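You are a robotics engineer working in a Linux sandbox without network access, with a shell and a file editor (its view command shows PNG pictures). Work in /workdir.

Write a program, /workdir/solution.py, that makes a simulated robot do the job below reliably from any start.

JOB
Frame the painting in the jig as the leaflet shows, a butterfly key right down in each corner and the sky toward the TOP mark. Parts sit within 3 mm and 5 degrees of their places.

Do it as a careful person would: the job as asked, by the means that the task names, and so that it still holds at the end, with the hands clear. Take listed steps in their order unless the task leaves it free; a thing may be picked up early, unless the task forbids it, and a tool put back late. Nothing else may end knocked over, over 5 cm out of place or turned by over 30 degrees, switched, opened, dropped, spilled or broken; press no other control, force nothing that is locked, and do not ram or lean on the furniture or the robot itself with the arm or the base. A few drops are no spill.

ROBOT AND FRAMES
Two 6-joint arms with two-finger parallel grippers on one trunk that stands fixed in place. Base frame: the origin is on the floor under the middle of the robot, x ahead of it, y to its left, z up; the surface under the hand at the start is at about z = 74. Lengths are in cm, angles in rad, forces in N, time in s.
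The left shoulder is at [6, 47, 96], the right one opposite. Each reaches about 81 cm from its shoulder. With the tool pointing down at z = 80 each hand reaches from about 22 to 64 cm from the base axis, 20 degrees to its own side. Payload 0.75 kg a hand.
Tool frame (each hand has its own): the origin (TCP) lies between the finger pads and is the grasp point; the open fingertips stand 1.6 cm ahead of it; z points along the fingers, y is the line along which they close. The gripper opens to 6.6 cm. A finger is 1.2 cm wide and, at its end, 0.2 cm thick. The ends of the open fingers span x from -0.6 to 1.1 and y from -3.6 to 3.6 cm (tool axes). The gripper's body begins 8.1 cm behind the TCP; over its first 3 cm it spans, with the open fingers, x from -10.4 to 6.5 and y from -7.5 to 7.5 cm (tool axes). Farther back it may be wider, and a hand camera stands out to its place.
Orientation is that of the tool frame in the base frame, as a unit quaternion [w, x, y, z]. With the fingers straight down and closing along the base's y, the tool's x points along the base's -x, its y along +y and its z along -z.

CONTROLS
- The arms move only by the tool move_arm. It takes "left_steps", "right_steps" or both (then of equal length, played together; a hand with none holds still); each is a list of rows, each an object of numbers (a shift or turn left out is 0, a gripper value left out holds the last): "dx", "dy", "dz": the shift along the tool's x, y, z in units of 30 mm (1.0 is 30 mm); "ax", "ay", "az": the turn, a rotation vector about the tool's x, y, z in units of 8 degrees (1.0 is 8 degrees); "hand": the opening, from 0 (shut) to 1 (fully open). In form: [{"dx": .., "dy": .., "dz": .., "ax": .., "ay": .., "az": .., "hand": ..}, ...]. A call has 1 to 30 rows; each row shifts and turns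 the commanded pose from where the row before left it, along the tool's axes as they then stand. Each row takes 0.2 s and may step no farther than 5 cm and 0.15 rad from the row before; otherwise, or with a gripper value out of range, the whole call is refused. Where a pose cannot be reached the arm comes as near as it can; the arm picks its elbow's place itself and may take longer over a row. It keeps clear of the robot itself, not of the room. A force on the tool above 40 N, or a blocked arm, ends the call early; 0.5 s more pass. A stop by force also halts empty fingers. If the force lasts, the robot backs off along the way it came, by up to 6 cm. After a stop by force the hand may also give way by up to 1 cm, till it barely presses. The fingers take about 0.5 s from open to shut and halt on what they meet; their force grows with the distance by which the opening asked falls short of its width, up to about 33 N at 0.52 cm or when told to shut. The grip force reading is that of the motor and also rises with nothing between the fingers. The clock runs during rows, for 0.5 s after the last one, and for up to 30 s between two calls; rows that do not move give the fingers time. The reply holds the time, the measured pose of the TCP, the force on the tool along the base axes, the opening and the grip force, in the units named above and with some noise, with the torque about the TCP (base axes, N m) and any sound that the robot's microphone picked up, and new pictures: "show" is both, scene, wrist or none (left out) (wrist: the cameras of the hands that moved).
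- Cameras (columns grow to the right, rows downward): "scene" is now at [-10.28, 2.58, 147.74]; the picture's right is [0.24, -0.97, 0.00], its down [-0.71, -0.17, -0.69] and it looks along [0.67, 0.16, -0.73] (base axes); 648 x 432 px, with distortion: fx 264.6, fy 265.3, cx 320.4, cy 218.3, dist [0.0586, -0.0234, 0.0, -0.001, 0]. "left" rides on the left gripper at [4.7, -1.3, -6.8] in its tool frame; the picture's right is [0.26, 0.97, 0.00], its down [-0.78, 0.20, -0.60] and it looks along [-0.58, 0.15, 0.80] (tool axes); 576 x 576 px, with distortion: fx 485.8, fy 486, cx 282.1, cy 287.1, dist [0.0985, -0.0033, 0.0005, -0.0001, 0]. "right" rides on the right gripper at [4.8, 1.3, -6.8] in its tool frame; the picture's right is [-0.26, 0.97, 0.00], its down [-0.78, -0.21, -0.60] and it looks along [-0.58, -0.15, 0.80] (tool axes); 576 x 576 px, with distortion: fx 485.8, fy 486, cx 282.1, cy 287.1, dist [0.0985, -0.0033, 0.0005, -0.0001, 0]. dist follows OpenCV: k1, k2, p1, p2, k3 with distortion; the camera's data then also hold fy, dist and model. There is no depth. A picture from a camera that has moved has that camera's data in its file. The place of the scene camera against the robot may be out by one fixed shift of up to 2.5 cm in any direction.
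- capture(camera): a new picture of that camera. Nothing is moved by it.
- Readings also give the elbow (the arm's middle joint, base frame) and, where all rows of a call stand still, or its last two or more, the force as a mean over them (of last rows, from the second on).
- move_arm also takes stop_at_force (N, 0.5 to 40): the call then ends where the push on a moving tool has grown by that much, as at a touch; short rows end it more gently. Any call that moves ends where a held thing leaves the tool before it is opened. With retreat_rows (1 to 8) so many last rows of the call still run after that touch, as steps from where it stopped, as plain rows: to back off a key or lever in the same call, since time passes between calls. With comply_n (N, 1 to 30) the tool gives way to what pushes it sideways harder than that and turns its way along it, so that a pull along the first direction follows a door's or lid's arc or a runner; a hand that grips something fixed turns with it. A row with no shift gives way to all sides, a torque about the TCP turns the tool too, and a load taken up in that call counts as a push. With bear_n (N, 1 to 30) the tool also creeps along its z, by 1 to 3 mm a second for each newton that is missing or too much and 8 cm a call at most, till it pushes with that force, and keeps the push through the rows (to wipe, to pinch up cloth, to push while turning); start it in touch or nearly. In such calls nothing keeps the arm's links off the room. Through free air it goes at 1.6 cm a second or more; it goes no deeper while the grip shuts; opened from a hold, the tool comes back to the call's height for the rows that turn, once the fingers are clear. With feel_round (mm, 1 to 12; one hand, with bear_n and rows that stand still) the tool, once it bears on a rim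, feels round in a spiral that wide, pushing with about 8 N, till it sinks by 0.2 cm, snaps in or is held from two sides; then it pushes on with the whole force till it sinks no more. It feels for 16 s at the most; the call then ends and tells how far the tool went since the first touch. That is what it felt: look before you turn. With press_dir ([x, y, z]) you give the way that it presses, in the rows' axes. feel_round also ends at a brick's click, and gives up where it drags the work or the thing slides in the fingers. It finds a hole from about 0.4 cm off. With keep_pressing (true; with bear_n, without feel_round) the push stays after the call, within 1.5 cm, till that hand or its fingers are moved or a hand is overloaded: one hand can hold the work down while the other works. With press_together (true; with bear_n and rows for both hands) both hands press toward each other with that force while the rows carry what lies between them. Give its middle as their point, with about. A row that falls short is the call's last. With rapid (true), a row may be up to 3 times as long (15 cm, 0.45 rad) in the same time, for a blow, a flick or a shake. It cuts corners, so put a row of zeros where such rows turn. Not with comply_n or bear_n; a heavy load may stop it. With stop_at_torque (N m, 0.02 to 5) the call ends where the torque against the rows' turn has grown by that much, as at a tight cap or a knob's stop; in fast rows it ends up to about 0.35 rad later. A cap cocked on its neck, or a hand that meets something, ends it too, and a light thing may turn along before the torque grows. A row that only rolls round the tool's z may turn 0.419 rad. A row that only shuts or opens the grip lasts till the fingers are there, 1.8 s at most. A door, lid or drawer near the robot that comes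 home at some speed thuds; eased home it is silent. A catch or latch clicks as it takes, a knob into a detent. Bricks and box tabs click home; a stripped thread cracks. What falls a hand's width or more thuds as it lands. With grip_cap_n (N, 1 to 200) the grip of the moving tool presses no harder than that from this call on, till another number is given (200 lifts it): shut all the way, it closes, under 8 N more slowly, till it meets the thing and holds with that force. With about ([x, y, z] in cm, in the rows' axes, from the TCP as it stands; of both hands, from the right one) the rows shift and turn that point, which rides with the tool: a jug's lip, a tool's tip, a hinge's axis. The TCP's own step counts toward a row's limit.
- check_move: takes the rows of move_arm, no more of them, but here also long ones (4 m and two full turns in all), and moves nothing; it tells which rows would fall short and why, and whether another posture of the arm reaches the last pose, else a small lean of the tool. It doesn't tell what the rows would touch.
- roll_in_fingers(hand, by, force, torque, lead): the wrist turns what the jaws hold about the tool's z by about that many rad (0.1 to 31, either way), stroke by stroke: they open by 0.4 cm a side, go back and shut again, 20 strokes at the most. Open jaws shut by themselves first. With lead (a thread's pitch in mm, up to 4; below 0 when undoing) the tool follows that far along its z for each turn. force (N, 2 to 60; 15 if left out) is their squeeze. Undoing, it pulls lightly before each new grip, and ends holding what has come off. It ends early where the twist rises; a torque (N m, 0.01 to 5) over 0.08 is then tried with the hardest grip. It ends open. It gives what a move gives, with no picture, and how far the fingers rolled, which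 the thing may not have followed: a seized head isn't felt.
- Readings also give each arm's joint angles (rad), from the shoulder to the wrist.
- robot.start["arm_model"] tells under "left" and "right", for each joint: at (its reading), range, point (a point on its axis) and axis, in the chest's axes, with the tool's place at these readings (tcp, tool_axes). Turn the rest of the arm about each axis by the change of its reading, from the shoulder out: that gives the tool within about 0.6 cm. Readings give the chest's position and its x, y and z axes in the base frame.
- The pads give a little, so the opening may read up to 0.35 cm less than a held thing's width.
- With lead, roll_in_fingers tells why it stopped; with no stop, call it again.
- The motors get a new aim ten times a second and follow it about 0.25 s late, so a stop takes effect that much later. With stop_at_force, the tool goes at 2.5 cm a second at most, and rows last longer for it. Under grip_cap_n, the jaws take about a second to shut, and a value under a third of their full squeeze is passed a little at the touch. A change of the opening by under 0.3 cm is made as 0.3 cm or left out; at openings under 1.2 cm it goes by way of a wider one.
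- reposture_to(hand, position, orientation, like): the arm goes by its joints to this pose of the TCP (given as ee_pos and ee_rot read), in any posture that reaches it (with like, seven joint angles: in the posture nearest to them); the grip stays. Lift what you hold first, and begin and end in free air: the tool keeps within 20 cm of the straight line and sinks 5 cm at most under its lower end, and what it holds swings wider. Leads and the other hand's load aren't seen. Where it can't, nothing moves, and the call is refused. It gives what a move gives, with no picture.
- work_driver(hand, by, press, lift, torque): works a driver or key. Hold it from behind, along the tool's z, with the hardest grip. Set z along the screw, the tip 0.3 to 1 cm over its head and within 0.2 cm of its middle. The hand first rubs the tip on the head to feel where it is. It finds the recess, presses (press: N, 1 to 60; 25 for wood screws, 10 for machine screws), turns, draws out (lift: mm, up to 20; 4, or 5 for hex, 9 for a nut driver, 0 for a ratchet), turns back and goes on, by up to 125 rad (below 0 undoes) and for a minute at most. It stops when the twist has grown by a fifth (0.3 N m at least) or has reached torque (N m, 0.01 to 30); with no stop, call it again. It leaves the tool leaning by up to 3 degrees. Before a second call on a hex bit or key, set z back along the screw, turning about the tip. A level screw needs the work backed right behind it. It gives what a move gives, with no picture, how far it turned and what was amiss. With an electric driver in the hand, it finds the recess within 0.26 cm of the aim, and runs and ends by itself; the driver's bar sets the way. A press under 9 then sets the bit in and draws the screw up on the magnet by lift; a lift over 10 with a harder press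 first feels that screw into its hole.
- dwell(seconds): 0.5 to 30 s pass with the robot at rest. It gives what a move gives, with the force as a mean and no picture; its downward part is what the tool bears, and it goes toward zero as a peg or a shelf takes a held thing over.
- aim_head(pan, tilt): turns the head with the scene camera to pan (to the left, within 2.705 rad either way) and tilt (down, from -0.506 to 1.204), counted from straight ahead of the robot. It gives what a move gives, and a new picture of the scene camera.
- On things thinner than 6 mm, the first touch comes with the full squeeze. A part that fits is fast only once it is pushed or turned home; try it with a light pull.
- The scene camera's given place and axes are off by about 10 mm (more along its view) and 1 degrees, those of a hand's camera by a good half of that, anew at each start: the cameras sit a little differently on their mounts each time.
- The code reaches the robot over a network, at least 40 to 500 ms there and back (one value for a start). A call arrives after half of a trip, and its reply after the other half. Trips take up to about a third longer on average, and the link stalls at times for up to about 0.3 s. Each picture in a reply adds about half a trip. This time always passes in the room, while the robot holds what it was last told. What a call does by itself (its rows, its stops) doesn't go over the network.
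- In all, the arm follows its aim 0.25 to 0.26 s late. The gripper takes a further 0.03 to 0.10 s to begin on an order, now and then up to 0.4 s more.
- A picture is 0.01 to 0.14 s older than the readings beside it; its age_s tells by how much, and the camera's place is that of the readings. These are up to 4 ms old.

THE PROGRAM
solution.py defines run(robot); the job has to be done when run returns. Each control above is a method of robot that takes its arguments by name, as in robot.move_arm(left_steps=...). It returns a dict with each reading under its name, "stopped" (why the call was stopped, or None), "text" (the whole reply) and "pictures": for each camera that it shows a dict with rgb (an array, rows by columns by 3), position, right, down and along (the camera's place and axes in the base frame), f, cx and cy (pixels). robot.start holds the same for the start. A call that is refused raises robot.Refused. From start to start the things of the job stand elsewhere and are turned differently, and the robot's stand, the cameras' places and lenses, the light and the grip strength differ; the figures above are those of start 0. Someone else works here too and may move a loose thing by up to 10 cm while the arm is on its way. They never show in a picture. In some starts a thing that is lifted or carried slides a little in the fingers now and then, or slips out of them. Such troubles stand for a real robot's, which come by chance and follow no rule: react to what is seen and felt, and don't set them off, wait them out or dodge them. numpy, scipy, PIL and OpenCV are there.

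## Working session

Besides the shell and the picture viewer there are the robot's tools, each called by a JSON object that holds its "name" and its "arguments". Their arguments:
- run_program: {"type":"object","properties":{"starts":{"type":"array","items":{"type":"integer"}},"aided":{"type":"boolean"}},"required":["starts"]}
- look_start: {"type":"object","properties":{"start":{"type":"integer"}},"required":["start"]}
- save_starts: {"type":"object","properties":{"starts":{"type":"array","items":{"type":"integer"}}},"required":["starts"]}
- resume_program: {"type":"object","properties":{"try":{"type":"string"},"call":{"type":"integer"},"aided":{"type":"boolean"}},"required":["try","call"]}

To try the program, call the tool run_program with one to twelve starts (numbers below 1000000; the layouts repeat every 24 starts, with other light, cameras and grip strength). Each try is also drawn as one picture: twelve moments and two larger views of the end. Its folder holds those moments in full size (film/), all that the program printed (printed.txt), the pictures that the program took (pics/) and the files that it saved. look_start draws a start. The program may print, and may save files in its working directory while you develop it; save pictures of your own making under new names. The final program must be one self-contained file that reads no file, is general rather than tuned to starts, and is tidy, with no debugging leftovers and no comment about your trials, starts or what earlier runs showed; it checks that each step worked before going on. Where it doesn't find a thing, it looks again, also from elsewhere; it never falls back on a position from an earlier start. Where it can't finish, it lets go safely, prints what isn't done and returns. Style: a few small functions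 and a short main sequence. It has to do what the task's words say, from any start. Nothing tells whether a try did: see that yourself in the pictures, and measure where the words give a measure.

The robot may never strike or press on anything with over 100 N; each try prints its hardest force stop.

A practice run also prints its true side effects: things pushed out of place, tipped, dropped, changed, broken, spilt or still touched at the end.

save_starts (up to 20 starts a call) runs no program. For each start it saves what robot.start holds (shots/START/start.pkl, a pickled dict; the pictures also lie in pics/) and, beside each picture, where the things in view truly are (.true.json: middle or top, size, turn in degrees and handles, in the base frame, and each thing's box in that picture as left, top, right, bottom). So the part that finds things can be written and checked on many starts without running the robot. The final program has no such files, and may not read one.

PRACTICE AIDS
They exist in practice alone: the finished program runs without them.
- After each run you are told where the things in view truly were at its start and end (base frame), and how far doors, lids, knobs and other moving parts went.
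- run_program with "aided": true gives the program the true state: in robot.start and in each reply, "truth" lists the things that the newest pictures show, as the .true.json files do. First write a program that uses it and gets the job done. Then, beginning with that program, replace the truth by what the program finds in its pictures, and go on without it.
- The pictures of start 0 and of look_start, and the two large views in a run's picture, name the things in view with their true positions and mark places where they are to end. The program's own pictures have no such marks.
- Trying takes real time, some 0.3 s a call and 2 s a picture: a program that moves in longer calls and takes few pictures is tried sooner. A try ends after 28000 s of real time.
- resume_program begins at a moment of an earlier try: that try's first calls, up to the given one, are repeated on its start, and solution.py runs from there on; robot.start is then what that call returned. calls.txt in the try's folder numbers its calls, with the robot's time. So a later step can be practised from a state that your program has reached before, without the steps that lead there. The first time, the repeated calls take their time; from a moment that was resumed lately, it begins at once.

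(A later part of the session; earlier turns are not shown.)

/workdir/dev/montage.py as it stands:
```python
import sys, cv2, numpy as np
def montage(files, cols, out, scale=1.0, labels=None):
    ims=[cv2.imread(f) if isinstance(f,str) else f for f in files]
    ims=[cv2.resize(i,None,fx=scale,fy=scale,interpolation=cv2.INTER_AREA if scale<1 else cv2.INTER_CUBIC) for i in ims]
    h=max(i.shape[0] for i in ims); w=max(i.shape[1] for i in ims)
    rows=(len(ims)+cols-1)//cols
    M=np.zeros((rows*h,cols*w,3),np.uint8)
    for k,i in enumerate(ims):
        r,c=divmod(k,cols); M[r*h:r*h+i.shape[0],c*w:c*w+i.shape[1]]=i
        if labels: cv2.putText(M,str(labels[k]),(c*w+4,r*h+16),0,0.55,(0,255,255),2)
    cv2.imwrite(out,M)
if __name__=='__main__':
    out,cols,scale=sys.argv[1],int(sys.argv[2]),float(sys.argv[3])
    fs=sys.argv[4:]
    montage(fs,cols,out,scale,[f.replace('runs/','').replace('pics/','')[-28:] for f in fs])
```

```bash
cd /workdir; cat src/h_bench.py src/i_plan.py
```

```text
# ---------------------------------------------------------------- the job and what is known of it

SEEN, GLIMPSED = 0.35, 1.5  # how far off a loose part may be when a hand camera, or only the head, has seen it

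# Where a part goes, in the jig's frame; the offsets by which it comes in; the rails that it rests on.
Place = namedtuple("Place", "name kind pose way rails")


def rail_place(name, quarter):
    from_inside = [(0, 0.2, 1.2), (0, 0.2, 0.1), (0, -0.08, -0.03)]
    over_blocks = [(0, -0.6, 2.3), (0, -0.6, 1.0), (0, 0.02, 1.0), (0, 0, -0.03)]
    return Place(name, RAILS, turn(2, quarter * np.pi / 2) @ shift(y=-HALF),
                 from_inside if quarter % 2 else over_blocks, ())


def key_place(name, angle, *rails):
    pose = turn(2, angle * DEG) @ planar(HALF * np.sqrt(2) - SOCKET_FROM_TIP, 0, SOCKET_FLOOR, np.pi / 2)
    return Place(name, KEYS, pose, [(0, 0, 1.5), (0, 0, 0.5)], rails)


TOP, BOTTOM, LEFT, RIGHT = FRAME = (rail_place("top rail", 1), rail_place("bottom rail", 3),
                                    rail_place("left rail", 2), rail_place("right rail", 0))
PLACES = [*FRAME,
          key_place("top right key", -45, TOP, RIGHT), key_place("top left key", 45, TOP, LEFT),
          key_place("bottom right key", -135, BOTTOM, RIGHT), key_place("bottom left key", 135, BOTTOM, LEFT),
          Place("barn panel", BARNS, shift(0, 3, LEDGE_TOP), [(0, 0, 1.4), (0, 0, 0.1)], FRAME),
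          Place("spruce panel", SPRUCES, shift(0, -3, LEDGE_TOP), [(0, 0, 2.4), (0, 0, 0.65)], FRAME)]


class Part:
    """A rail, key or panel. `doubt` is how far off its pose may be."""

    def __init__(self, kind, pose, doubt):
        self.kind, self.shape, self.pose, self.doubt = kind, kind.shape, pose, doubt

    def play(self, doubt, rise=0.0):
        """Twists by which it may lie elsewhere on its floor, or be lifted off it."""
        return wobble(self.pose, [doubt, doubt, rise], np.array([rise, rise, doubt]) * 0.6 / max(self.shape.radius, 2.5))


class Bench:
    """The arms, the jig, the parts and what else stands about."""

    def __init__(self, robot):
        self.robot = robot
        self.arms = [Arm(robot, "left"), Arm(robot, "right")]
        self.jig, self.extent, self.head_fix = None, None, np.eye(4)
        self.obstacles = np.full(GRID.shape[:2], TABLE + 16, np.float32)
        self.loose, self.fitted, self.lost_at = [], {}, np.zeros(2)

    def fixed(self):
        return [self.jig, *self.fitted.values()] if self.jig else []

    def bodies(self, without=None):
        return [body for body in self.fixed() + self.loose if body is not without]

    def missing(self, kind):
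        """How many parts of a kind are not accounted for."""
        known = [*self.fitted.values(), *(part for part in self.loose if part.doubt <= SEEN)]
        return sum(place.kind is kind for place in PLACES) - sum(part.kind is kind for part in known)

    def lose(self, part):
        """Keep of a part only the hint where it last was."""
        self.lost_at = part.pose[:2, 3]
        self.loose = [other for other in self.loose if other is not part]
        self.loose.append(Part(part.kind, flattened(part.pose, TABLE), GLIMPSED))

    def goal(self, place):
        """Where a part belongs, given how the jig and the rails under it lie."""
        frames = [self.fitted[rail.name].pose @ inv(rail.pose) for rail in place.rails] or [self.jig.pose]
        return flattened(np.mean(frames, axis=0) @ place.pose, self.jig.pose[2, 3] + place.pose[2, 3])

    def room(self, without=None):
        """Height maps with a tight, an easy and a wide margin round everything."""
        obstacles = self.obstacles.copy()
        for part in self.loose:
            if part.doubt <= SEEN:
                obstacles[raised(np.zeros_like(obstacles), [part], 1.3) > 0] = TABLE
        heights = raised(obstacles, self.bodies(without), 0)
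        return [cv2.dilate(heights, disc(margin / CELL)) for margin in (0.25, 0.75, 2)]


def flattened(pose, z):
    return planar(pose[0, 3], pose[1, 3], z, yaw_of(pose))


def apart(a, b):
    return norm(a[:2, 3] - b[:2, 3])


# ---------------------------------------------------------------- looking with a hand

MATCH = 0.42  # least score of a true match


def matches(fit, least=MATCH):
    return fit.score > least and fit.count >= 20


def in_hand(arm):
    if arm.held:
        arm.held.pose = arm.tool() @ arm.grip
    return [arm.held] if arm.held else []


def check_grip(arm, picture):
    """Measure how the held part sits in the fingers."""
    pinch = arm.tool() @ shift(TIP[0], 0, 1.2)
    for play in (1, 4):
        modes = wobble(pinch, [0.2 * play, 0.06, 0.12 * play], np.array([1, 2 * play, 1]) * DEG)
        fit = align([(picture, in_hand(arm), [])], modes)
        if matches(fit):
            arm.grip = inv(arm.tool()) @ fit.motion @ arm.held.pose
            return


def check_hand(bench, arm, picture):
    """Measure where the hand is from the jig and the fitted parts, and then where the fitted rails lie."""
    fit = align([(picture, bench.fixed(), bench.loose + in_hand(arm))], arm.modes())
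    if not matches(fit, 0.36) or fit.count < 100:
        return False
    arm.learn(fit)
    arm.place_camera(picture)
    for part in bench.fitted.values():
        if part.kind is RAILS:
            fit = align([(picture, [part], bench.bodies(part) + in_hand(arm))], part.play(0.1))
            if matches(fit) and fit.count > 60:
                part.pose = fit.motion @ part.pose
    return True


def check_part(bench, arm, picture, part, starts=(np.eye(4),)):
    """Measure where a loose part lies, trying it in some ways. Its floor tells the hand's height too."""
    def attempt(start):
        guess = Part(part.kind, part.pose @ start, part.doubt)
        modes = np.r_[arm.modes(), guess.play(part.doubt)]
        return align([(picture, [guess], bench.bodies(part))], modes), guess

    fit, guess = max(map(attempt, starts), key=lambda pair: pair[0].score)
    if not matches(fit):
        return False
    seen = inv(picture.pose) @ fit.motion @ guess.pose
    arm.learn(fit, guess.play(2 * part.doubt, 0.02))
    part.pose, part.doubt = flattened(arm.place_camera(picture).pose @ seen, part.pose[2, 3]), SEEN
    return True


def observe(bench, arm):
    """Take a picture with a hand and learn from it how that hand and its load stand."""
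    picture = arm.look()
    if arm.held:
        check_grip(arm, picture)
    picture.sees_jig = check_hand(bench, arm, picture)
    in_hand(arm)
    return picture


# ---------------------------------------------------------------- room for the hand

BODY = np.array([(x, y, -8.1) for x in (-2.5, 2.5) for y in (-7.5, -4, 0, 4, 7.5)]
                + [(x, y, z) for y in (-3, 0, 3) for x, z in (
                    (3.6, -4.85), (6.5, -6), (6.5, -8.5), (-6, -8.6), (-9.5, -9.6), (-10.4, -11.1))]
                + [(4.5 * np.cos(a), 4.5 * np.sin(a), z) for z in (-13, -17, -21) for a in np.arange(6) * np.pi / 3])
LIFT = np.array([0, -1, 0, 0, 1, 0]) / 55  # joint turns that raise the tool by about 1 cm


def finger_points(gap):
    tip, root = FINGER.solids[0][:4], FINGER.solids[0][4:]
    blade = np.concatenate([tip + share * (root - tip) for share in (0, 0.1, 0.2, 0.35, 0.6, 1)])
    blade = np.r_[blade, [tip.mean(0)]] + [0, gap / 2, 0]
    return np.r_[blade, blade * [1, -1, 1]]


def over(heights, tools, points):
    """For each tool pose, the least height of some points of the tool over a map."""
    placed = points @ tools[..., :3, :3].swapaxes(-1, -2) + tools[..., None, :3, 3]
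    return (placed[..., 2] - lookup(heights, placed)).min(-1)


def forearm_over(heights, arm, q, tools):
    elbow = links(arm.sign, q)[2][..., :3, 3] + arm.error[SHOULDER]
    wrist = tools[..., :3, 3] - HAND * tools[..., :3, 2]
    line = wrist[..., None, :] + np.linspace(0, 1, 9)[:, None] * (elbow - wrist)[..., None, :]
    placed = np.concatenate([line + side for side in ([3, 0, -4], [0, 3, -4], [0, -3, -4])], -2)
    return (placed[..., 2] - lookup(heights, placed)).min(-1)


def awkwardness(arm, room, tools, gap):
    """How hard each tool pose is to reach and how cramped it is; infinite where it cannot be had."""
    tight, easy, wide = room
    q = arm.rough_joints(tools)
    possible = within_limits(q, 0.07) & (q[..., 2] > 0.45) & (q[..., 4] > 0.35)
    q, tools, blades = q[possible], tools[possible], finger_points(gap)
    body = np.minimum(over(wide, tools, BODY), forearm_over(wide, arm, q, tools))
    cost = (np.maximum(0.85 - q[:, 2], 0) * 7 + np.maximum(0.7 - q[:, 4], 0) * 5 + np.maximum(np.abs(q[:, 5]) - 2.8, 0) * 4
            + np.maximum(2 - body, 0) + 1.5 * (over(easy, tools, blades) < 0.05))
    costs = np.full(possible.shape, np.inf)
    costs[possible] = np.where((body > 0.3) & (over(tight, tools, blades) > 0.05), cost, np.inf)
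    return costs


def park_pose(arm):
    return inverse(arm.sign, shift(26, 50 * arm.sign, 102) @ pointing(0, 0))


def travel(bench, arm, q, gap=None):
    """Go to joint readings, lifted as far as things on the way ask for, with the other arm parked."""
    for other in bench.arms:
        if other is not arm and np.abs(other.q - park_pose(other)).max() > 0.1:
            route(bench, other, park_pose(other))
    route(bench, arm, q, gap)


def route(bench, arm, q, gap=None):
    tight, _, wide = bench.room()
    points = np.r_[BODY, finger_points(arm.gap), finger_points(arm.gap if gap is None else gap)]
    if arm.held:
        points = np.r_[points, carry(arm.grip, arm.held.shape.points[::8])]

    def risk(stops):
        if not within_limits(stops[1:3]).all():
            return np.inf
        path = np.concatenate([np.linspace(a, b, n) for a, b, n in zip(stops, stops[1:], (4, 40, 4))])
        tools = arm.rough_tools(path)
        near = np.minimum(over(wide, tools, points), forearm_over(wide, arm, path, tools))
        return (np.clip(1.5 - near[4:-4], 0, 4).sum() + 10 * np.clip(-over(tight, tools, points), 0, 2).sum()
                + 0.03 * (norm(stops[1] - stops[0]) + norm(stops[3] - stops[2])) / norm(LIFT))

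    lifts = (0, 2, 4, 7, 11, 16, 24)
    stops = min((np.array([arm.q, arm.q + up * LIFT, q + down * LIFT, q]) for up in lifts for down in lifts), key=risk)
    arm.follow([stops[i] for i in (1, 2, 3) if (stops[i] != stops[i - 1]).any()], 3.0 if arm.held else 4.2, gap)


def vantage(bench, point, distance, arms, unlike=None):
    """An arm and joint readings from which its camera has a good view of a point."""
    headings, tilts = (v.ravel() for v in np.meshgrid(np.arange(0, 360, 20) * DEG, np.array([-30, -20, -10, 0, 10]) * DEG))
    room, choices = bench.room(), []
    for arm in arms:
        tools = shift(*point) @ pointing(headings, tilts) @ shift(*-carry(arm.mount @ turn(0, 7 * DEG), [0, 0, distance]))
        q = np.nan_to_num(arm.rough_joints(tools))
        costs = awkwardness(arm, room, tools, OPEN) + (tilts / DEG + 30) / 25 + 0.3 * np.abs(q - arm.q).sum(1)
        costs += 0.3 * np.clip(8 - over(cv2.dilate(room[2], disc(4 / CELL)), tools, np.r_[BODY, finger_points(OPEN)]), 0, 10)
        if unlike is not None:
            costs += 4 * np.maximum(1 - np.abs(q - unlike).max(1) / 1.3, 0)
        choices.append((costs.min(), arm, q[costs.argmin()]))
    cost, arm, q = min(choices, key=lambda choice: choice[0])
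    if not np.isfinite(cost):
        raise Trouble("no hand gets a view of that spot")
    return arm, q


# ---------------------------------------------------------------- grips and routes

# The tool's pose in the part's frame, the width gripped, the opening on the way in, and what speaks against it.
Grip = namedtuple("Grip", "tool width opening cost")
SIGHT = np.array([-0.29, 0, 0.96])  # coming in along this axis of the tool, the camera keeps its target in view


def grips_across(heading, y, offsets, low, width, opening, cost=0.0):
    """Grips that close across a heading, the lower corner of the fingertips at a height."""
    grips = []
    for x, flip, tilt in itertools.product(offsets, (0, np.pi), (-40, -35, -30, -24, -18, -10, 0, 10, 20, 28, 35)):
        lean = tilt * DEG
        tool = (planar(x, y, low + 0.5 * abs(np.sin(lean)), heading + flip) @ shift(0.3 * np.tan(lean))
                @ pointing(0, lean) @ shift(*-TIP))
        grips.append(Grip(tool, width, opening, cost + (tilt / 32) ** 2 + max(tilt + 10, 0) / 14 + abs(x) / 4))
    return grips


GRIPS = {RAILS.name: grips_across(0, RAIL_FACE / 2, (-4.6, -1.4, 0, 1.4, 4.6), 1.0, RAIL_FACE, 4.1),
         KEYS.name: grips_across(0, 0, (0,), 0.85, 1.0, 2.4) + grips_across(np.pi / 2, 0, (0,), 0.85, 2.17, 3.3, 0.5),
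         BARNS.name: grips_across(0, 0, (-3, -1.5, 0, 1.5, 3), 1.1, 5.85, OPEN),
         SPRUCES.name: grips_across(0, 0, (-1.5, 0, 1.5), 1.48, 5.85, OPEN)}


def backed_off(tools, rise):
    """Tool poses drawn back along the line of sight until they are higher by `rise`."""
    way = tools[..., :3, :3] @ SIGHT
    moved = tools.copy()
    moved[..., :3, 3] += way * rise / way[..., 2:]
    return moved


def picking_costs(arm, room, pose, grips):
    costs = np.zeros(len(grips))
    for opening in {grip.opening for grip in grips}:
        some = np.array([grip.opening == opening for grip in grips])
        tools = pose @ np.array([grip.tool for grip in grips])[some]
        lows = [tools, backed_off(tools, 1), backed_off(tools, 2), shift(z=3) @ tools]
        costs[some] = np.maximum(awkwardness(arm, room, np.array(lows), opening).max(0),
                                 awkwardness(arm, room, np.array([backed_off(tools, r) for r in (3.2, 6.5)]), OPEN).max(0))
    return costs


def putting_costs(arm, room, pose, way, grips):
    costs = np.zeros(len(grips))
    stops = np.array([pose @ shift(*offset) for offset in (np.add(way[0], (0, 0, 2.5)), *way)])
    for width in {grip.width for grip in grips}:
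        some = np.array([grip.width == width for grip in grips])
        tools = stops[:, None] @ np.array([grip.tool for grip in grips])[some]
        costs[some] = awkwardness(arm, room, tools, width + 0.6).max(0)
    return costs


def variants(place):
    """Ways to put a part down at its place, each with what speaks against it.

    A key goes in either way round. The top rail may lie askew, with one tip near its corner, to be pushed home.
    """
    ways = [(0, place)]
    if place.kind is KEYS:
        ways.append((0, place._replace(pose=place.pose @ turn(2, np.pi))))
    if place is TOP or place is BOTTOM:
        for end, angle in itertools.product((1, -1), (12, 17, 22, 27, 32)):
            askew = shift(end * (HALF - 0.3), 0.35) @ turn(2, -end * angle * DEG) @ shift(-end * HALF)
            ways.append((1.5 + angle / 12, place._replace(pose=place.pose @ askew, way=[(0, 0, 1.2), (0, 0, -0.03)])))
    return ways


def stopovers(bench, part, room):
    """Free spots on the table where a part can be put down and gripped anew, in random order."""
    spots = np.array([planar(x, y, TABLE, yaw * DEG) for x in np.arange(27, 66, 2.0)
                      for y in np.arange(-36, 37, 2.0) for yaw in range(0, 360, 15)])
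    corners = np.concatenate(part.shape.solids)
    outline = np.r_[part.shape.points[::10], corners] * [1, 1, 0]
    off_table = cv2.dilate(np.where(bench.extent, 0, 99).astype(np.float32), disc(2 / CELL))
    free = np.maximum(cv2.dilate(room[1], disc(0.75 / CELL)), off_table)
    spots = spots[over(free, spots, outline[::4]) > -0.1]
    spots = spots[over(free, spots, outline) > -0.1]
    return [Place("table", part.kind, pose, SET_DOWN, ()) for pose in inv(bench.jig.pose) @ RANDOM.permutation(spots)[:600]]


SET_DOWN = [(0, 0, 1.0), (0, 0, -0.03)]
DETOUR = 3.0  # what speaks against putting a part down on the way


def legs(bench, part, place, detours):
    """Possible next legs of a part's way, straight home or by way of the table, as (cost, part, arm, grip, place)."""
    grips, room = GRIPS[part.kind.name], bench.room(without=part)
    own = np.array([grip.cost for grip in grips])
    picks, puts = [own + picking_costs(arm, room, part.pose, grips) for arm in bench.arms], []
    for arm, pick_costs in zip(bench.arms, picks):
        ways = [(extra + putting_costs(arm, room, bench.goal(way), way.way, grips), way) for extra, way in variants(place)]
        puts.append(own + np.min([costs for costs, _ in ways], axis=0))
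        for costs, way in ways:
            yield (pick_costs + costs).min(), part, arm, grips[(pick_costs + costs).argmin()], way
    for stop in stopovers(bench, part, room)[:detours * np.isfinite(np.min(picks))]:
        pose = bench.goal(stop)
        second = min((costs + picking_costs(arm, room, pose, grips)).min() for arm, costs in zip(bench.arms, puts))
        for arm, pick_costs in zip(bench.arms, picks):
            first = pick_costs + putting_costs(arm, room, pose, stop.way, grips)
            yield first.min() + min(second, 99) + DETOUR, part, arm, grips[first.argmin()], stop


def plan(bench, parts, place):
    """The part, arm, grip and place of the best next leg."""
    for detours, good_enough in ((0, 7), (250, np.inf)):
        cost, *leg = min((leg for part in parts for leg in legs(bench, part, place, detours)), key=lambda leg: leg[0])
        if cost < good_enough:
            return leg
    raise Trouble(f"no hand can get at the {place.kind.name}")


def set_aside(bench, arm):
    """The nearest free spot on the table where an arm can put down what it holds."""
    room, grip = bench.room(), Grip(inv(arm.grip), arm.gap, OPEN, 0)
    stops = stopovers(bench, arm.held, room)[:600]
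    return min(stops, key=lambda stop: putting_costs(arm, room, bench.goal(stop), stop.way, [grip])[0]
               + 0.05 * apart(bench.goal(stop), arm.tool()))
```

```bash
cd /workdir; cat src/j_search.py src/k_skills.py src/z_main.py
```

```text
# ---------------------------------------------------------------- searching

KINDS = (BARNS, SPRUCES, RAILS, KEYS)
LIKELY = {BARNS.name: 0.45, SPRUCES.name: 0.42, RAILS.name: 0.55, KEYS.name: 0.45}  # least score of a hint
TURNS = {RAILS.name: (np.eye(4), shift(y=3.8) @ turn(2, np.pi)), KEYS.name: turn(2, np.arange(6) * 30 * DEG)}


def round_about(point, reach):
    return point[0] - reach, point[0] + reach, point[1] - reach, point[1] + reach


def quartered(count):
    """The jig given some quarter turns about the middle of its plate."""
    return shift(0.9) @ turn(2, count * np.pi / 2) @ shift(-0.9)


def find_jig(picture, area, extent):
    """The jig's pose as a picture shows it, or None."""
    guess = spot(picture, JIGS, area, extent, floor=TABLE + PLATE, most=1)[0][1]
    tries = []
    for pose in (guess @ quartered(count) for count in range(4)):
        modes = np.r_[wobble(pose, [0.8, 0.8, 0], [0, 0, 3 * DEG]), wobble(picture.pose, 1.0, 1.2 * DEG)]
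        fit = align([(picture, [Body(JIG, pose)], [])], modes)
        tries.append((fit.score + 0.04 * pose[0, 0], fit, pose))
    _, fit, pose = max(tries, key=lambda t: t[0])
    return fit.motion @ pose if matches(fit, 0.3) else None


def head_picture(bench):
    for arm in bench.arms:
        route(bench, arm, park_pose(arm))
    picture = Picture(bench.robot.aim_head(pan=0.0, tilt=0.85)["pictures"]["scene"])
    picture.pose = bench.head_fix @ picture.pose
    return picture


def survey(bench, picture):
    """Note from the head's picture where parts seem to lie and what else stands about."""
    bench.loose = [part for part in bench.loose if part.doubt <= SEEN]
    bench.extent = area = table_extent(picture)
    for kind in KINDS:
        if kind is KEYS:
            bench.obstacles = obstacle_heights(picture, bench.extent, bench.bodies())
            area = area & (bench.obstacles < TABLE + 0.5)
        for _ in range(bench.missing(kind) + 2 * (kind is KEYS and bench.missing(kind) > 0)):
            score, pose = spot(picture, kind, WORKTOP, area, bench.bodies(), most=1)[0]
            if score > LIKELY[kind.name]:
                bench.loose.append(Part(kind, pose, GLIMPSED))


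def meet_jig(bench, arm):
    """Let an arm learn from two or more views of the jig where it stands toward it."""
    views, last = 0, None
    for _ in range(6):
        last = vantage(bench, bench.jig.pose[:3, 3], 36 - 8 * (views > 0), [arm], last)[1]
        travel(bench, arm, last, OPEN)
        picture = arm.look()
        if not views:
            seen = find_jig(picture, round_about(bench.jig.pose[:2, 3], 12), bench.extent | True)
            if seen is None:
                continue
            count = round(wrap(yaw_of(seen) - yaw_of(bench.jig.pose)) / (np.pi / 2))
            bench.jig = Body(JIG, bench.jig.pose @ quartered(count))
            arm.learn(align_from(picture, bench.jig, seen))
            arm.place_camera(picture)
        views += check_hand(bench, arm, picture)
        if views == 2:
            return
    raise Trouble(f"the {arm.side} hand does not make out the jig")


def align_from(picture, body, seen):
    """The fit of a body that is known to show at about some other pose."""
    fit = align([(picture, [Body(body.shape, seen)], [])], wobble(seen, 0.2, 0.5 * DEG))
    return fit._replace(motion=fit.motion @ seen @ inv(body.pose), weight=fit.weight / 100)


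def get_bearings(bench):
    for arm in bench.arms:
        arm.regain()
        arm.find_mount()
    for _ in range(3):
        picture = head_picture(bench)
        seen = find_jig(picture, WORKTOP, table_extent(picture))
        if seen is not None:
            break
    else:
        raise Trouble("the jig is not to be seen")
    bench.jig = Body(JIG, flattened(seen, TABLE + PLATE))
    bench.head_fix = bench.jig.pose @ inv(seen)
    picture.pose = bench.head_fix @ picture.pose
    survey(bench, picture)
    for arm in bench.arms:
        meet_jig(bench, arm)


def inspect(bench, point, distance=25):
    """Look at a spot with a hand, and note afresh all parts that lie in full view."""
    arm, q = vantage(bench, (*point[:2], TABLE), distance, bench.arms)
    travel(bench, arm, q, OPEN)
    picture = observe(bench, arm)

    def in_view(part):
        return picture.shows(picture.project(carry(part.pose, part.shape.points)), 12).mean() > 0.8

    bench.loose = [part for part in bench.loose if not in_view(part)]
    for kind in KINDS:
        known = [body for body in bench.bodies() if getattr(body, "doubt", 0) <= SEEN]
        for score, pose in spot(picture, kind, round_about(point, 0.7 * distance), bench.extent, known, most=4):
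            part = Part(kind, pose, 1.0)
            if score > 0.8 * LIKELY[kind.name] and in_view(part) and not any(overlap(part, b) for b in known):
                hints = [b for b in bench.loose if b.doubt > SEEN and (overlap(part, b) or overlap(b, part))]
                bench.loose = [b for b in bench.loose if b not in hints]
                found = check_part(bench, arm, picture, part, TURNS.get(kind.name, [np.eye(4)]))
                bench.loose += [part] if found else hints
                known += [part] * found


def overlap(part, body):
    """Whether the middle of a part lies over another body."""
    middle = carry(inv(body.pose) @ part.pose, part.shape.points.mean(0))
    return body.shape.gap(middle * [1, 1, 0]) < 0.5


def find(bench, kind):
    """The loose parts of a kind: by the hints at hand, else by a new survey, else by looking everywhere."""
    def seen():
        return [part for part in bench.loose if part.kind is kind and part.doubt <= SEEN]

    sweep = sorted(itertools.product((35, 51, 67), range(-36, 37, 18)), key=lambda p: norm(p - bench.lost_at))
    for search in ["hints", "survey", *sweep]:
        if search == "survey":
            survey(bench, head_picture(bench))
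        elif search != "hints":
            inspect(bench, search, 30)
        for hint in [part for part in bench.loose if part.kind is kind and part.doubt > SEEN]:
            if hint in bench.loose and bench.missing(kind) > 0:
                inspect(bench, carry(hint.pose, hint.shape.points.mean(0)), 20 if kind is KEYS else 27)
        if seen():
            return seen()
    raise Trouble(f"no {kind.name} is to be found")


# ---------------------------------------------------------------- picking and putting

def pick(bench, arm, part, grip):
    """Take a part, looking twice on the way down, and lift it."""
    def tool(rise):
        return backed_off(part.pose @ grip.tool, rise)

    travel(bench, arm, arm.joints(tool(6.5)), OPEN)
    for rise in (3.2, part.shape.points[:, 2].max() - 0.6):
        picture, before = observe(bench, arm), part.pose
        if not check_part(bench, arm, picture, part):
            bench.lose(part)
            raise Trouble(f"the {part.kind.name} is not where it was")
        if apart(before, part.pose) > 2 or abs(wrap(yaw_of(before) - yaw_of(part.pose))) > 15 * DEG:
            raise Trouble(f"the {part.kind.name} has moved")
        arm.slide(tool(rise), within=0.15 if rise > 3 else 0.05, gap=None if rise > 3 else grip.opening)
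    arm.slide(tool(0), 0.6)
    arm.fingers_to(0)
    if not -0.45 < arm.gap - grip.width < 0.35:
        arm.fingers_to(grip.opening)
        arm.slide(shift(z=3) @ arm.tool(), within=0.3)
        raise Trouble(f"the grip on the {part.kind.name} failed")
    bench.loose.remove(part)
    arm.held, arm.grip = part, inv(arm.tool()) @ part.pose
    arm.slide(shift(z=3) @ arm.tool(), within=0.3)


def put(bench, arm, place):
    """Bring the held part in along its way, watching both it and its place, and let go of it."""
    def tool(offset):
        return bench.goal(place) @ shift(*offset) @ inv(arm.grip)

    part, first = arm.held, place.way[0]
    exact = place.name != "table"
    observe(bench, arm)
    travel(bench, arm, arm.joints(tool(np.add(first, (0, 0, 2.5)))))
    for _ in range(4 if exact else 1):
        observe(bench, arm)
        if norm(between(part.pose, bench.goal(place) @ shift(*first)) * [1, 1, 0.5, 3, 3, 6]) < 0.12:
            break
        arm.slide(tool(first), within=0.04)
    for offset in place.way[1:]:
        arm.slide(tool(offset), 0.4)
    let_go(bench, arm)


def let_go(bench, arm):
    """Open the fingers a little and draw them up."""
    part, = in_hand(arm)
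    arm.fingers_to(min(arm.gap + 1.1, OPEN))
    arm.held = None
    bench.loose.append(part)
    arm.slide(shift(z=3) @ arm.tool(), within=0.3)


# ---------------------------------------------------------------- pushing and pressing

def prods(steepness):
    """Orientations of the shut fingers, with the tip at the origin, and what speaks against each."""
    heading, lean, roll = (v.ravel() * DEG for v in np.meshgrid(
        np.arange(0, 360, 15), (0, 8, 16, 24, 30, 36, 42), np.arange(0, 360, 90)))
    tools = pointing(heading, lean) @ turn(2, roll)
    view = np.arccos(-(tools[:, :3, :3] @ [-0.6, 0, 0.8])[:, 2])
    tools = tools @ shift(*-TIP)
    tools[:, 2, 3] -= over(np.zeros((1, 1)), tools, finger_points(0))
    return tools, steepness * (lean / (30 * DEG)) ** 2 + view / (40 * DEG)


def best_prod(bench, part, spots, tools, costs):
    """The arm and orientation that suit best to bring the fingertips to all of some spots."""
    room, choices = bench.room(without=part), []
    poses = np.array([shift(*point) @ tools for point in spots])
    for arm in bench.arms:
        total = costs + awkwardness(arm, room, poses, 0).max(0)
        total += 0.15 * np.nan_to_num(np.abs(arm.rough_joints(poses[0]) - arm.q).sum(1))
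        choices.append((total.min(), arm, tools[total.argmin()]))
    cost, arm, tool = min(choices, key=lambda choice: choice[0])
    if not np.isfinite(cost):
        raise Trouble(f"no hand can get at the {part.kind.name} to push it")
    return arm, tool


def press(bench, part, place, spot_on_part, force):
    """Press a part straight down with the shut fingertips."""
    def top():
        return carry(part.pose, spot_on_part)

    arm, tool = best_prod(bench, part, [top() + (0, 0, 3.5), top() + (0, 0, 0.1)], *prods(2))
    travel(bench, arm, arm.joints(shift(z=3.5) @ shift(*top()) @ tool), 0)
    observe(bench, arm)
    corner = carry(tool, finger_points(0))
    lowest = corner[corner[:, 2] < 0.08].mean(0)
    above = shift(*top() - lowest) @ tool
    arm.slide(shift(z=0.4) @ above)
    sink = carry(bench.goal(place), spot_on_part)[2] - top()[2]
    arm.bear(shift(z=min(sink, 0)) @ above, carry(inv(tool), lowest), force)
    arm.slide(shift(z=3) @ above, within=0.3)
    return arm


def push_rail(bench, rail, place):
    """Slide a rail toward its place with the shut fingertips: on its inner face, or endwise on a mitre."""
    goal = bench.goal(place)
    tips = carry(inv(goal) @ rail.pose, [(-HALF, 0, 0), (HALF, 0, 0)])
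    if tips[:, 1].max() > 0.15:
        end = 1 if tips[1, 1] > tips[0, 1] else -1
        face, normal = np.array([1.3 * end, RAIL_FACE, 1.0]), np.array([0, 1, 0])
    else:
        end = np.sign(tips[:, 0].sum())
        face, normal = np.array([6.65 * end, 2.4, 1.0]), np.array([end, 1, 0]) / np.sqrt(2)
    pivot = np.array([-end * HALF, 0, 0])

    def stages():
        """The rail's poses as it swings home about the tip that is nearer to its place."""
        swing = np.r_[carry(goal, pivot) - carry(rail.pose, pivot), 0, 0, wrap(yaw_of(goal) - yaw_of(rail.pose))]
        return [screw(swing * share, carry(rail.pose, pivot)) @ rail.pose for share in np.linspace(0, 1, 5)]

    def touching(pose, tool, clear=0.0):
        blade, outward = carry(tool, finger_points(0)), pose[:3, :3] @ normal
        low = blade[blade[:, 2] < 0.7]
        contact = low[(low @ outward).argmin()] * [1, 1, 0]
        return shift(*carry(pose, face) - contact + clear * outward) @ tool

    tools, costs = prods(0.5)
    spots = [carry(stages()[0], face + normal) + (0, 0, 3), *(carry(pose, face + 0.3 * normal) for pose in stages()[::2])]
    arm, tool = best_prod(bench, rail, spots, tools, costs + 3 * np.abs(tools[:, 2, 0]))
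    travel(bench, arm, arm.joints(shift(z=3) @ touching(rail.pose, tool, 0.5)), 0)
    observe(bench, arm)
    arm.slide(touching(rail.pose, tool, 0.5))
    for pose in stages()[1:]:
        arm.slide(touching(pose, tool), 0.4, 0.1)
    if normal[0] == 0:
        arm.slide(touching(goal, tool, -0.2), 0.4, 0.15)
    arm.slide(touching(goal, tool, 0.3), within=0.2)
    arm.slide(shift(z=3) @ arm.tool(), within=0.3)
    return arm


def locate(bench, arm, part, doubt):
    """Measure in full how a part lies in the jig: from where the hand is, else from farther off."""
    for distance in (None, 16, 24):
        if distance:
            arm, q = vantage(bench, carry(part.pose, part.shape.points.mean(0)), distance, bench.arms, arm.q)
            travel(bench, arm, q, OPEN)
        elif arm.gap < OPEN - 0.3:
            arm.fingers_to(OPEN)
        picture = observe(bench, arm)
        fit = align([(picture, [part], bench.bodies(part))], part.play(doubt, 0.3))
        if picture.sees_jig and matches(fit):
            part.pose = fit.motion @ part.pose
            return True
    return False


def misfit(bench, part, place):
    """How far a part's worst corner is beside its place, and how far above it."""
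    goal, corners = bench.goal(place), np.concatenate(part.shape.solids)
    if part.kind is KEYS and abs(wrap(yaw_of(goal) - yaw_of(part.pose))) > np.pi / 2:
        goal = goal @ turn(2, np.pi)
    off = carry(part.pose, corners) - carry(goal, corners)
    return norm(off[:, :2], axis=1).max(), off[:, 2].max()


def seat(bench, arm, part, place):
    """Push or press a part that has been put in the jig until it sits right."""
    pressed, doubt = 0, 0.2
    for _ in range(6):
        if not locate(bench, arm, part, doubt):
            break
        beside, above = misfit(bench, part, place)
        if part.kind is RAILS and above < 0.3:
            part.pose = flattened(part.pose, bench.jig.pose[2, 3])
            if beside < 0.24:
                return True
            if place is LEFT or place is RIGHT:
                break
            arm, doubt = push_rail(bench, part, place), 0.5
            part.pose = bench.goal(place)
        elif beside < 0.24 and above < 0.17 and (pressed or part.kind is not KEYS):
            return True
        elif beside < 0.45 and pressed < 3:
            pressed += 1
            top = np.array([0, 1.5 * (part.kind is RAILS), part.shape.points[:, 2].max()])
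            arm = press(bench, part, place, top, 10 + 8 * pressed)
        else:
            break
    return False


# ---------------------------------------------------------------- the job

def recover(bench):
    """After trouble, leave both hands empty and clear of things."""
    for arm in bench.arms:
        if arm.held and arm.gap < 0.5:
            bench.lose(*in_hand(arm))
            arm.held = None
        elif arm.held:
            put(bench, arm, set_aside(bench, arm))


def fill(bench, place):
    """Get a part to one place and see that it sits right, trying anew after any trouble."""
    for _ in range(8):
        try:
            recover(bench)
            part, arm, grip, way = plan(bench, find(bench, place.kind), place)
            pick(bench, arm, part, grip)
            put(bench, arm, way)
            if way.name == "table":
                part.pose = bench.goal(way)
                continue
            bench.loose.remove(part)
            bench.fitted[place.name] = part
            if seat(bench, arm, part, place):
                return
            raise Trouble("it does not sit right")
        except Trouble as trouble:
            print(f"{place.name}: {trouble}")
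    raise Trouble(f"the {place.name} could not be fitted")


def run(robot):
    bench = Bench(robot)
    try:
        get_bearings(bench)
        for place in PLACES:
            fill(bench, place)
    except Trouble as trouble:
        print("Stopped:", trouble)
    for arm in bench.arms:
        route(bench, arm, park_pose(arm))
```

```bash
cd /workdir; cat dev/build.py dev/x_debug.py dev/lib.py; cat dev/x_fine.py; ls runs/008_start12 runs/008_start12/film; cat runs/008_start12/printed.txt | head -30
```

```text
"""build.py [final] [stop=NAME] [resume=STATEFILE] [extra.py]: concatenates src modules (and the debug hooks) into solution.py"""
import glob,sys,os,base64
os.chdir('/workdir')
opt=dict((a.split('=',1)+[1])[:2] for a in sys.argv[1:])
s=''.join(open(f).read() for f in sorted(glob.glob('src/[a-z]_*.py'))).rstrip()+'\n'
if 'final' not in opt:
    blob=base64.b64encode(open(opt['resume'],'rb').read()) if 'resume' in opt else None
    s+='\n\nSTOP_BEFORE = %r\nRESUME = %r\n'%(opt.get('stop'),blob)+open('dev/x_debug.py').read()
    s+=''.join(open(f).read() for f in opt if f.endswith('.py'))
open('solution.py','w').write(s); compile(s,'solution.py','exec')
# ---- debugging hooks (never part of the final program)
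import pickle, time, traceback, sys, os
np.set_printoptions(precision=2, suppress=True, linewidth=200)
_LOG = open('log.txt', 'w'); _N = {'call': 0, 'pic': 0, 'depth': 0}; _ST = {}
def dbg(*a):
    print('  ' * _N['depth'] + '[%d]' % _N['call'], *a, file=_LOG, flush=True)
def _pl(P): return '(%.2f %.2f %.2f y%.1f t%.1f)' % (*P[:3, 3], yaw_of(P) / DEG, np.arccos(np.clip(abs(P[2, 2]), 0, 1)) / DEG)
class _Robot:
    def __init__(s, r): s._r = r; s.start = r.start; s.Refused = r.Refused
    def __getattr__(s, n):
        f = getattr(s._r, n)
        def g(**k):
            _N['call'] += 1; r = f(**k); _ST['reply'] = r
            if r.get('stopped') or 'short by' in r['text']: dbg('STOP', r.get('stopped'), r['text'][:300].replace('\n', '|'))
            elif 'sound' in r['text'] or 'heard' in r['text']: dbg('SOUND', [l for l in r['text'].split('\n') if 'sound' in l or 'heard' in l])
            if r.get('pictures'): _N['pic'] = _N['call']; _ST['truth'] = r.get('truth')
            return r
        return g
def _wrap(name, before=None, after=None, owner=None):
    f = getattr(owner, name) if owner else globals()[name]
    def g(*a, **k):
        if before: dbg(name, before(*a, **k))
        _N['depth'] += 1
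        try: r = f(*a, **k)
        except Trouble as e: dbg('TROUBLE', e); raise
        finally: _N['depth'] -= 1
        if after:
            t = after(r, *a, **k)
            if t is not None: dbg('=' + name, t)
        return r
    setattr(owner, name, g) if owner else globals().__setitem__(name, g)
_FITS = []
def _shape_name(s): return {id(RAIL): 'R', id(KEY): 'K', id(PANEL): 'P', id(JIG): 'J', id(FINGER): 'F'}[id(s)]
def _after_align(fit, jobs, modes):
    pic, bodies, screens = jobs[0]; c = bodies[0].pose
    d = between(c, fit.motion @ c)
    _FITS.append((_N['pic'], pic.pose.copy(), _ST.get('gap'), [(_shape_name(b.shape), b.pose.copy()) for b in bodies],
                  [(_shape_name(b.shape), b.pose.copy()) for b in screens], modes, tuple(fit), np.packbits(pic.clear)))
    return '%s pic%d s%.2f n%d d%s r%s' % (''.join(_shape_name(b.shape) for b in bodies), _N['pic'], fit.score, fit.count, d[:3], (d[3:] / DEG).round(1))
_wrap('align', None, _after_align)
_wrap('spot', None, lambda r, pic, kind, *a, **k: kind.name + ' ' + ' '.join('%.2f@%.0f,%.0f,%.0f' % (s, *P[:2, 3], yaw_of(P) / DEG) for s, P in r))
_wrap('slide', None, lambda r, arm, tool, *a, **k: '%s miss %s %s F%s gap %.2f' % (arm.side[0], between(arm.tool(), tool)[:3], (between(arm.tool(), tool)[3:] / DEG).round(1), arm.force.round(0), arm.gap), Arm)
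_wrap('bear', lambda arm, tool, p, f: '%s %s' % (f, arm.force), None, Arm)
_wrap('fingers_to', None, lambda r, arm, g: '%.2f -> %.2f' % (g, arm.gap), Arm)
_wrap('route', None, lambda r, b, arm, q, *a: '%s q%s miss %s' % (arm.side[0], q, (1000 * (q - arm.q)).round()))
_wrap('inspect', lambda b, p, *a: np.array(p), lambda r, b, *a: ' '.join('%s%s%s' % (p.kind.name[0], '?' * (p.doubt > SEEN), p.pose[:2, 3].round(1)) for p in b.loose))
_wrap('survey', None, lambda r, b, *a: _pl(b.jig.pose) + ' '.join('%s%s%s' % (p.kind.name[0], '?' * (p.doubt > SEEN), p.pose[:2, 3].round(1)) for p in b.loose))
_wrap('meet_jig', lambda b, arm: arm.side, lambda r, b, arm: '%s %s' % (arm.error[ZERO] / DEG, arm.error[SHOULDER]))
_wrap('pick', lambda b, arm, part, g: '%s %s %s tilt %.0f x %.1f w %.1f' % (arm.side, part.kind.name, _pl(part.pose), -np.arcsin(g.tool[2, 0]) / DEG, carry(g.tool, TIP)[0], g.width))
_wrap('put', lambda b, arm, pl: '%s %s' % (pl.name, _pl(b.goal(pl))))
_wrap('let_go', lambda b, arm: _pl(in_hand(arm)[0].pose))
_wrap('press', lambda b, p, pl, s, f: f); _wrap('push_rail', lambda b, p, pl: _pl(p.pose))
_wrap('misfit', None, lambda r, b, p, pl: '%s %s off %s' % (np.array(r), _pl(p.pose), _pl(inv(b.goal(pl)) @ p.pose)))
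_wrap('check_part', None, lambda r, b, arm, pic, p, *a: '%s %s' % (r, _pl(p.pose)))
def _dump(bench, tag):
    arms = [{k: v for k, v in vars(a).items() if k not in ('robot', 'held')} for a in bench.arms]
    part = lambda p: (p.kind.name, {k: v for k, v in vars(p).items() if k not in ('kind', 'shape')})
    st = dict(arms=arms, jig=bench.jig.pose, extent=np.packbits(bench.extent), obstacles=np.round((bench.obstacles - TABLE) * 5).astype(np.uint8),
              head_fix=bench.head_fix, loose=[part(p) for p in bench.loose], fitted={k: part(p) for k, p in bench.fitted.items()}, call=_N['call'], tag=tag)
    import zlib; open('state_%d.pkz' % _N['call'], 'wb').write(zlib.compress(pickle.dumps(st)))
def _restore(bench, st):
    def part(name, d):
        p = Part({k.name: k for k in KINDS}[name], d['pose'], d['doubt']); vars(p).update(d); return p
    for a, d in zip(bench.arms, st['arms']): vars(a).update(d)
    bench.jig = Body(JIG, st['jig']); bench.extent = np.unpackbits(st['extent']).reshape(GRID.shape[:2]) > 0
    bench.obstacles = (st['obstacles'] / 5 + TABLE).astype(np.float32); bench.head_fix = st['head_fix']
    bench.loose = [part(*p) for p in st['loose']]; bench.fitted = {k: part(*p) for k, p in st['fitted'].items()}
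    _N['call'] = st['call']
_fill = fill
def fill(bench, place):
    if place.name in bench.fitted: return
    if STOP_BEFORE and place.name.startswith(STOP_BEFORE): _dump(bench, place.name); dbg('#### STOP before', place.name); raise Trouble('debug stop')
    _dump(bench, place.name); dbg('#### fill', place.name, 't=%.0f real=%.0f' % (_ST.get('reply', {}).get('clock', 0), time.time() - _ST['t0']))
    _fill(bench, place)
_Bench, _bearings, _run = Bench, get_bearings, run
def get_bearings(bench):
    if RESUME is None: return _bearings(bench)
    import base64, zlib; _restore(bench, pickle.loads(zlib.decompress(base64.b64decode(RESUME))))
def run(robot):
    _ST['t0'] = time.time(); r = _Robot(robot)
    if RESUME is not None:
        blank = dict(rgb=np.zeros((8, 8, 3), np.uint8), position=[0, 0, 0], right=[1, 0, 0], down=[0, 1, 0], along=[0, 0, 1], f=1, cx=1, cy=1)
        r.start = dict(robot.start, pictures={'left': blank, 'right': blank})
    try: _run(r)
    except Exception: traceback.print_exc(file=sys.stdout); traceback.print_exc(file=_LOG)
    dbg('#### end t=%.0f real=%.0f' % (_ST.get('reply', {}).get('clock', 0), time.time() - _ST['t0']))
    import zlib; open('fits.pkz', 'wb').write(zlib.compress(pickle.dumps(_FITS)))
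import glob,os,sys
_src=os.path.join(os.path.dirname(os.path.abspath(__file__)),'..','src')
for _f in sorted(glob.glob(_src+'/[a-y]_*.py')): exec(compile(open(_f).read(),_f,'exec'))
import pickle,time,json
from montage import montage
np.set_printoptions(precision=2,suppress=True,linewidth=190)
def read_pose(r,side):
    q=r[side+'_ee_rot']; M=shift(*r[side+'_ee_pos']); M[:3,:3]=Rotation.from_quat([*q[1:],q[0]]).as_matrix(); return M
def overlay(pic,bodies,motion=np.eye(4),screens=(),g=.7,s=1,im=None,col=(0,255,0)):
    if im is None:
        im=(255*(pic.rgb[...,::-1]/255.)**g).astype(np.uint8); im[~pic.clear]//=2
        if s!=1: im=cv2.resize(im,None,fx=s,fy=s,interpolation=cv2.INTER_CUBIC)
    o=Outline(pic,bodies,screens,motion)
    for u in pic.project(carry(motion,o.points)): cv2.circle(im,tuple(int(t) for t in ((u+.5)*s-.5)*16),9,col,-1,cv2.LINE_AA,4)
    return im
def tw(t): return np.r_[t[:3],t[3:]/DEG]
def fill(bench, place):
    L = []
    arm = bench.arms[0]
    def log(tag, r): L.append((tag, arm.aim.copy(), arm.q.copy(), arm.force.copy(), np.array(r['left_ft_torque']), r['clock']))
    T = shift(*bench.jig.pose[:3, 3] + (0, 0, 7)) @ pointing(0, -10 * DEG) @ shift(*-TIP)
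    q = arm.joints(T); travel(bench, arm, q, 0)
    e = np.eye(6) * 1e-3
    for tag, wig in (('plai', 0), ('w20', 20), ('w40', 40)):
        for i in range(14):
            a = arm.aim + 2.5 * e[2]
            r = arm.send([a + wig * e[5], a, a, a]); log(tag, r)
    print(r['text'])
    for i in range(14):
        arm.aim = arm.aim + 2.5 * e[2]; pose = forward(1, arm.aim)
        r = arm.robot.reposture_to(hand='left', position=pose[:3, 3].tolist(), like=np.insert(arm.aim, 2, 0).tolist(), orientation=np.roll(Rotation.from_matrix(pose[:3, :3]).as_quat(), 1).tolist())
        arm.read(r); log('repo', r)
    print(r['text'], L[-1][-1] - L[-2][-1])
    pickle.dump(L, open('fine.pkl', 'wb'))
    raise Trouble('done')
runs/008_start12:
calls.txt
film
film.png
fits.pkz
log.txt
pics
printed.txt
solution.py
state_141.pkz
state_24.pkz
state_94.pkz

runs/008_start12/film:
00_0s.png
01_17s.png
02_32s.png
03_54s.png
04_84s.png
05_101s.png
06_114s.png
07_135s.png
08_158s.png
09_188s.png
10_210s.png
11_236s.png
Stopped: debug stop
```

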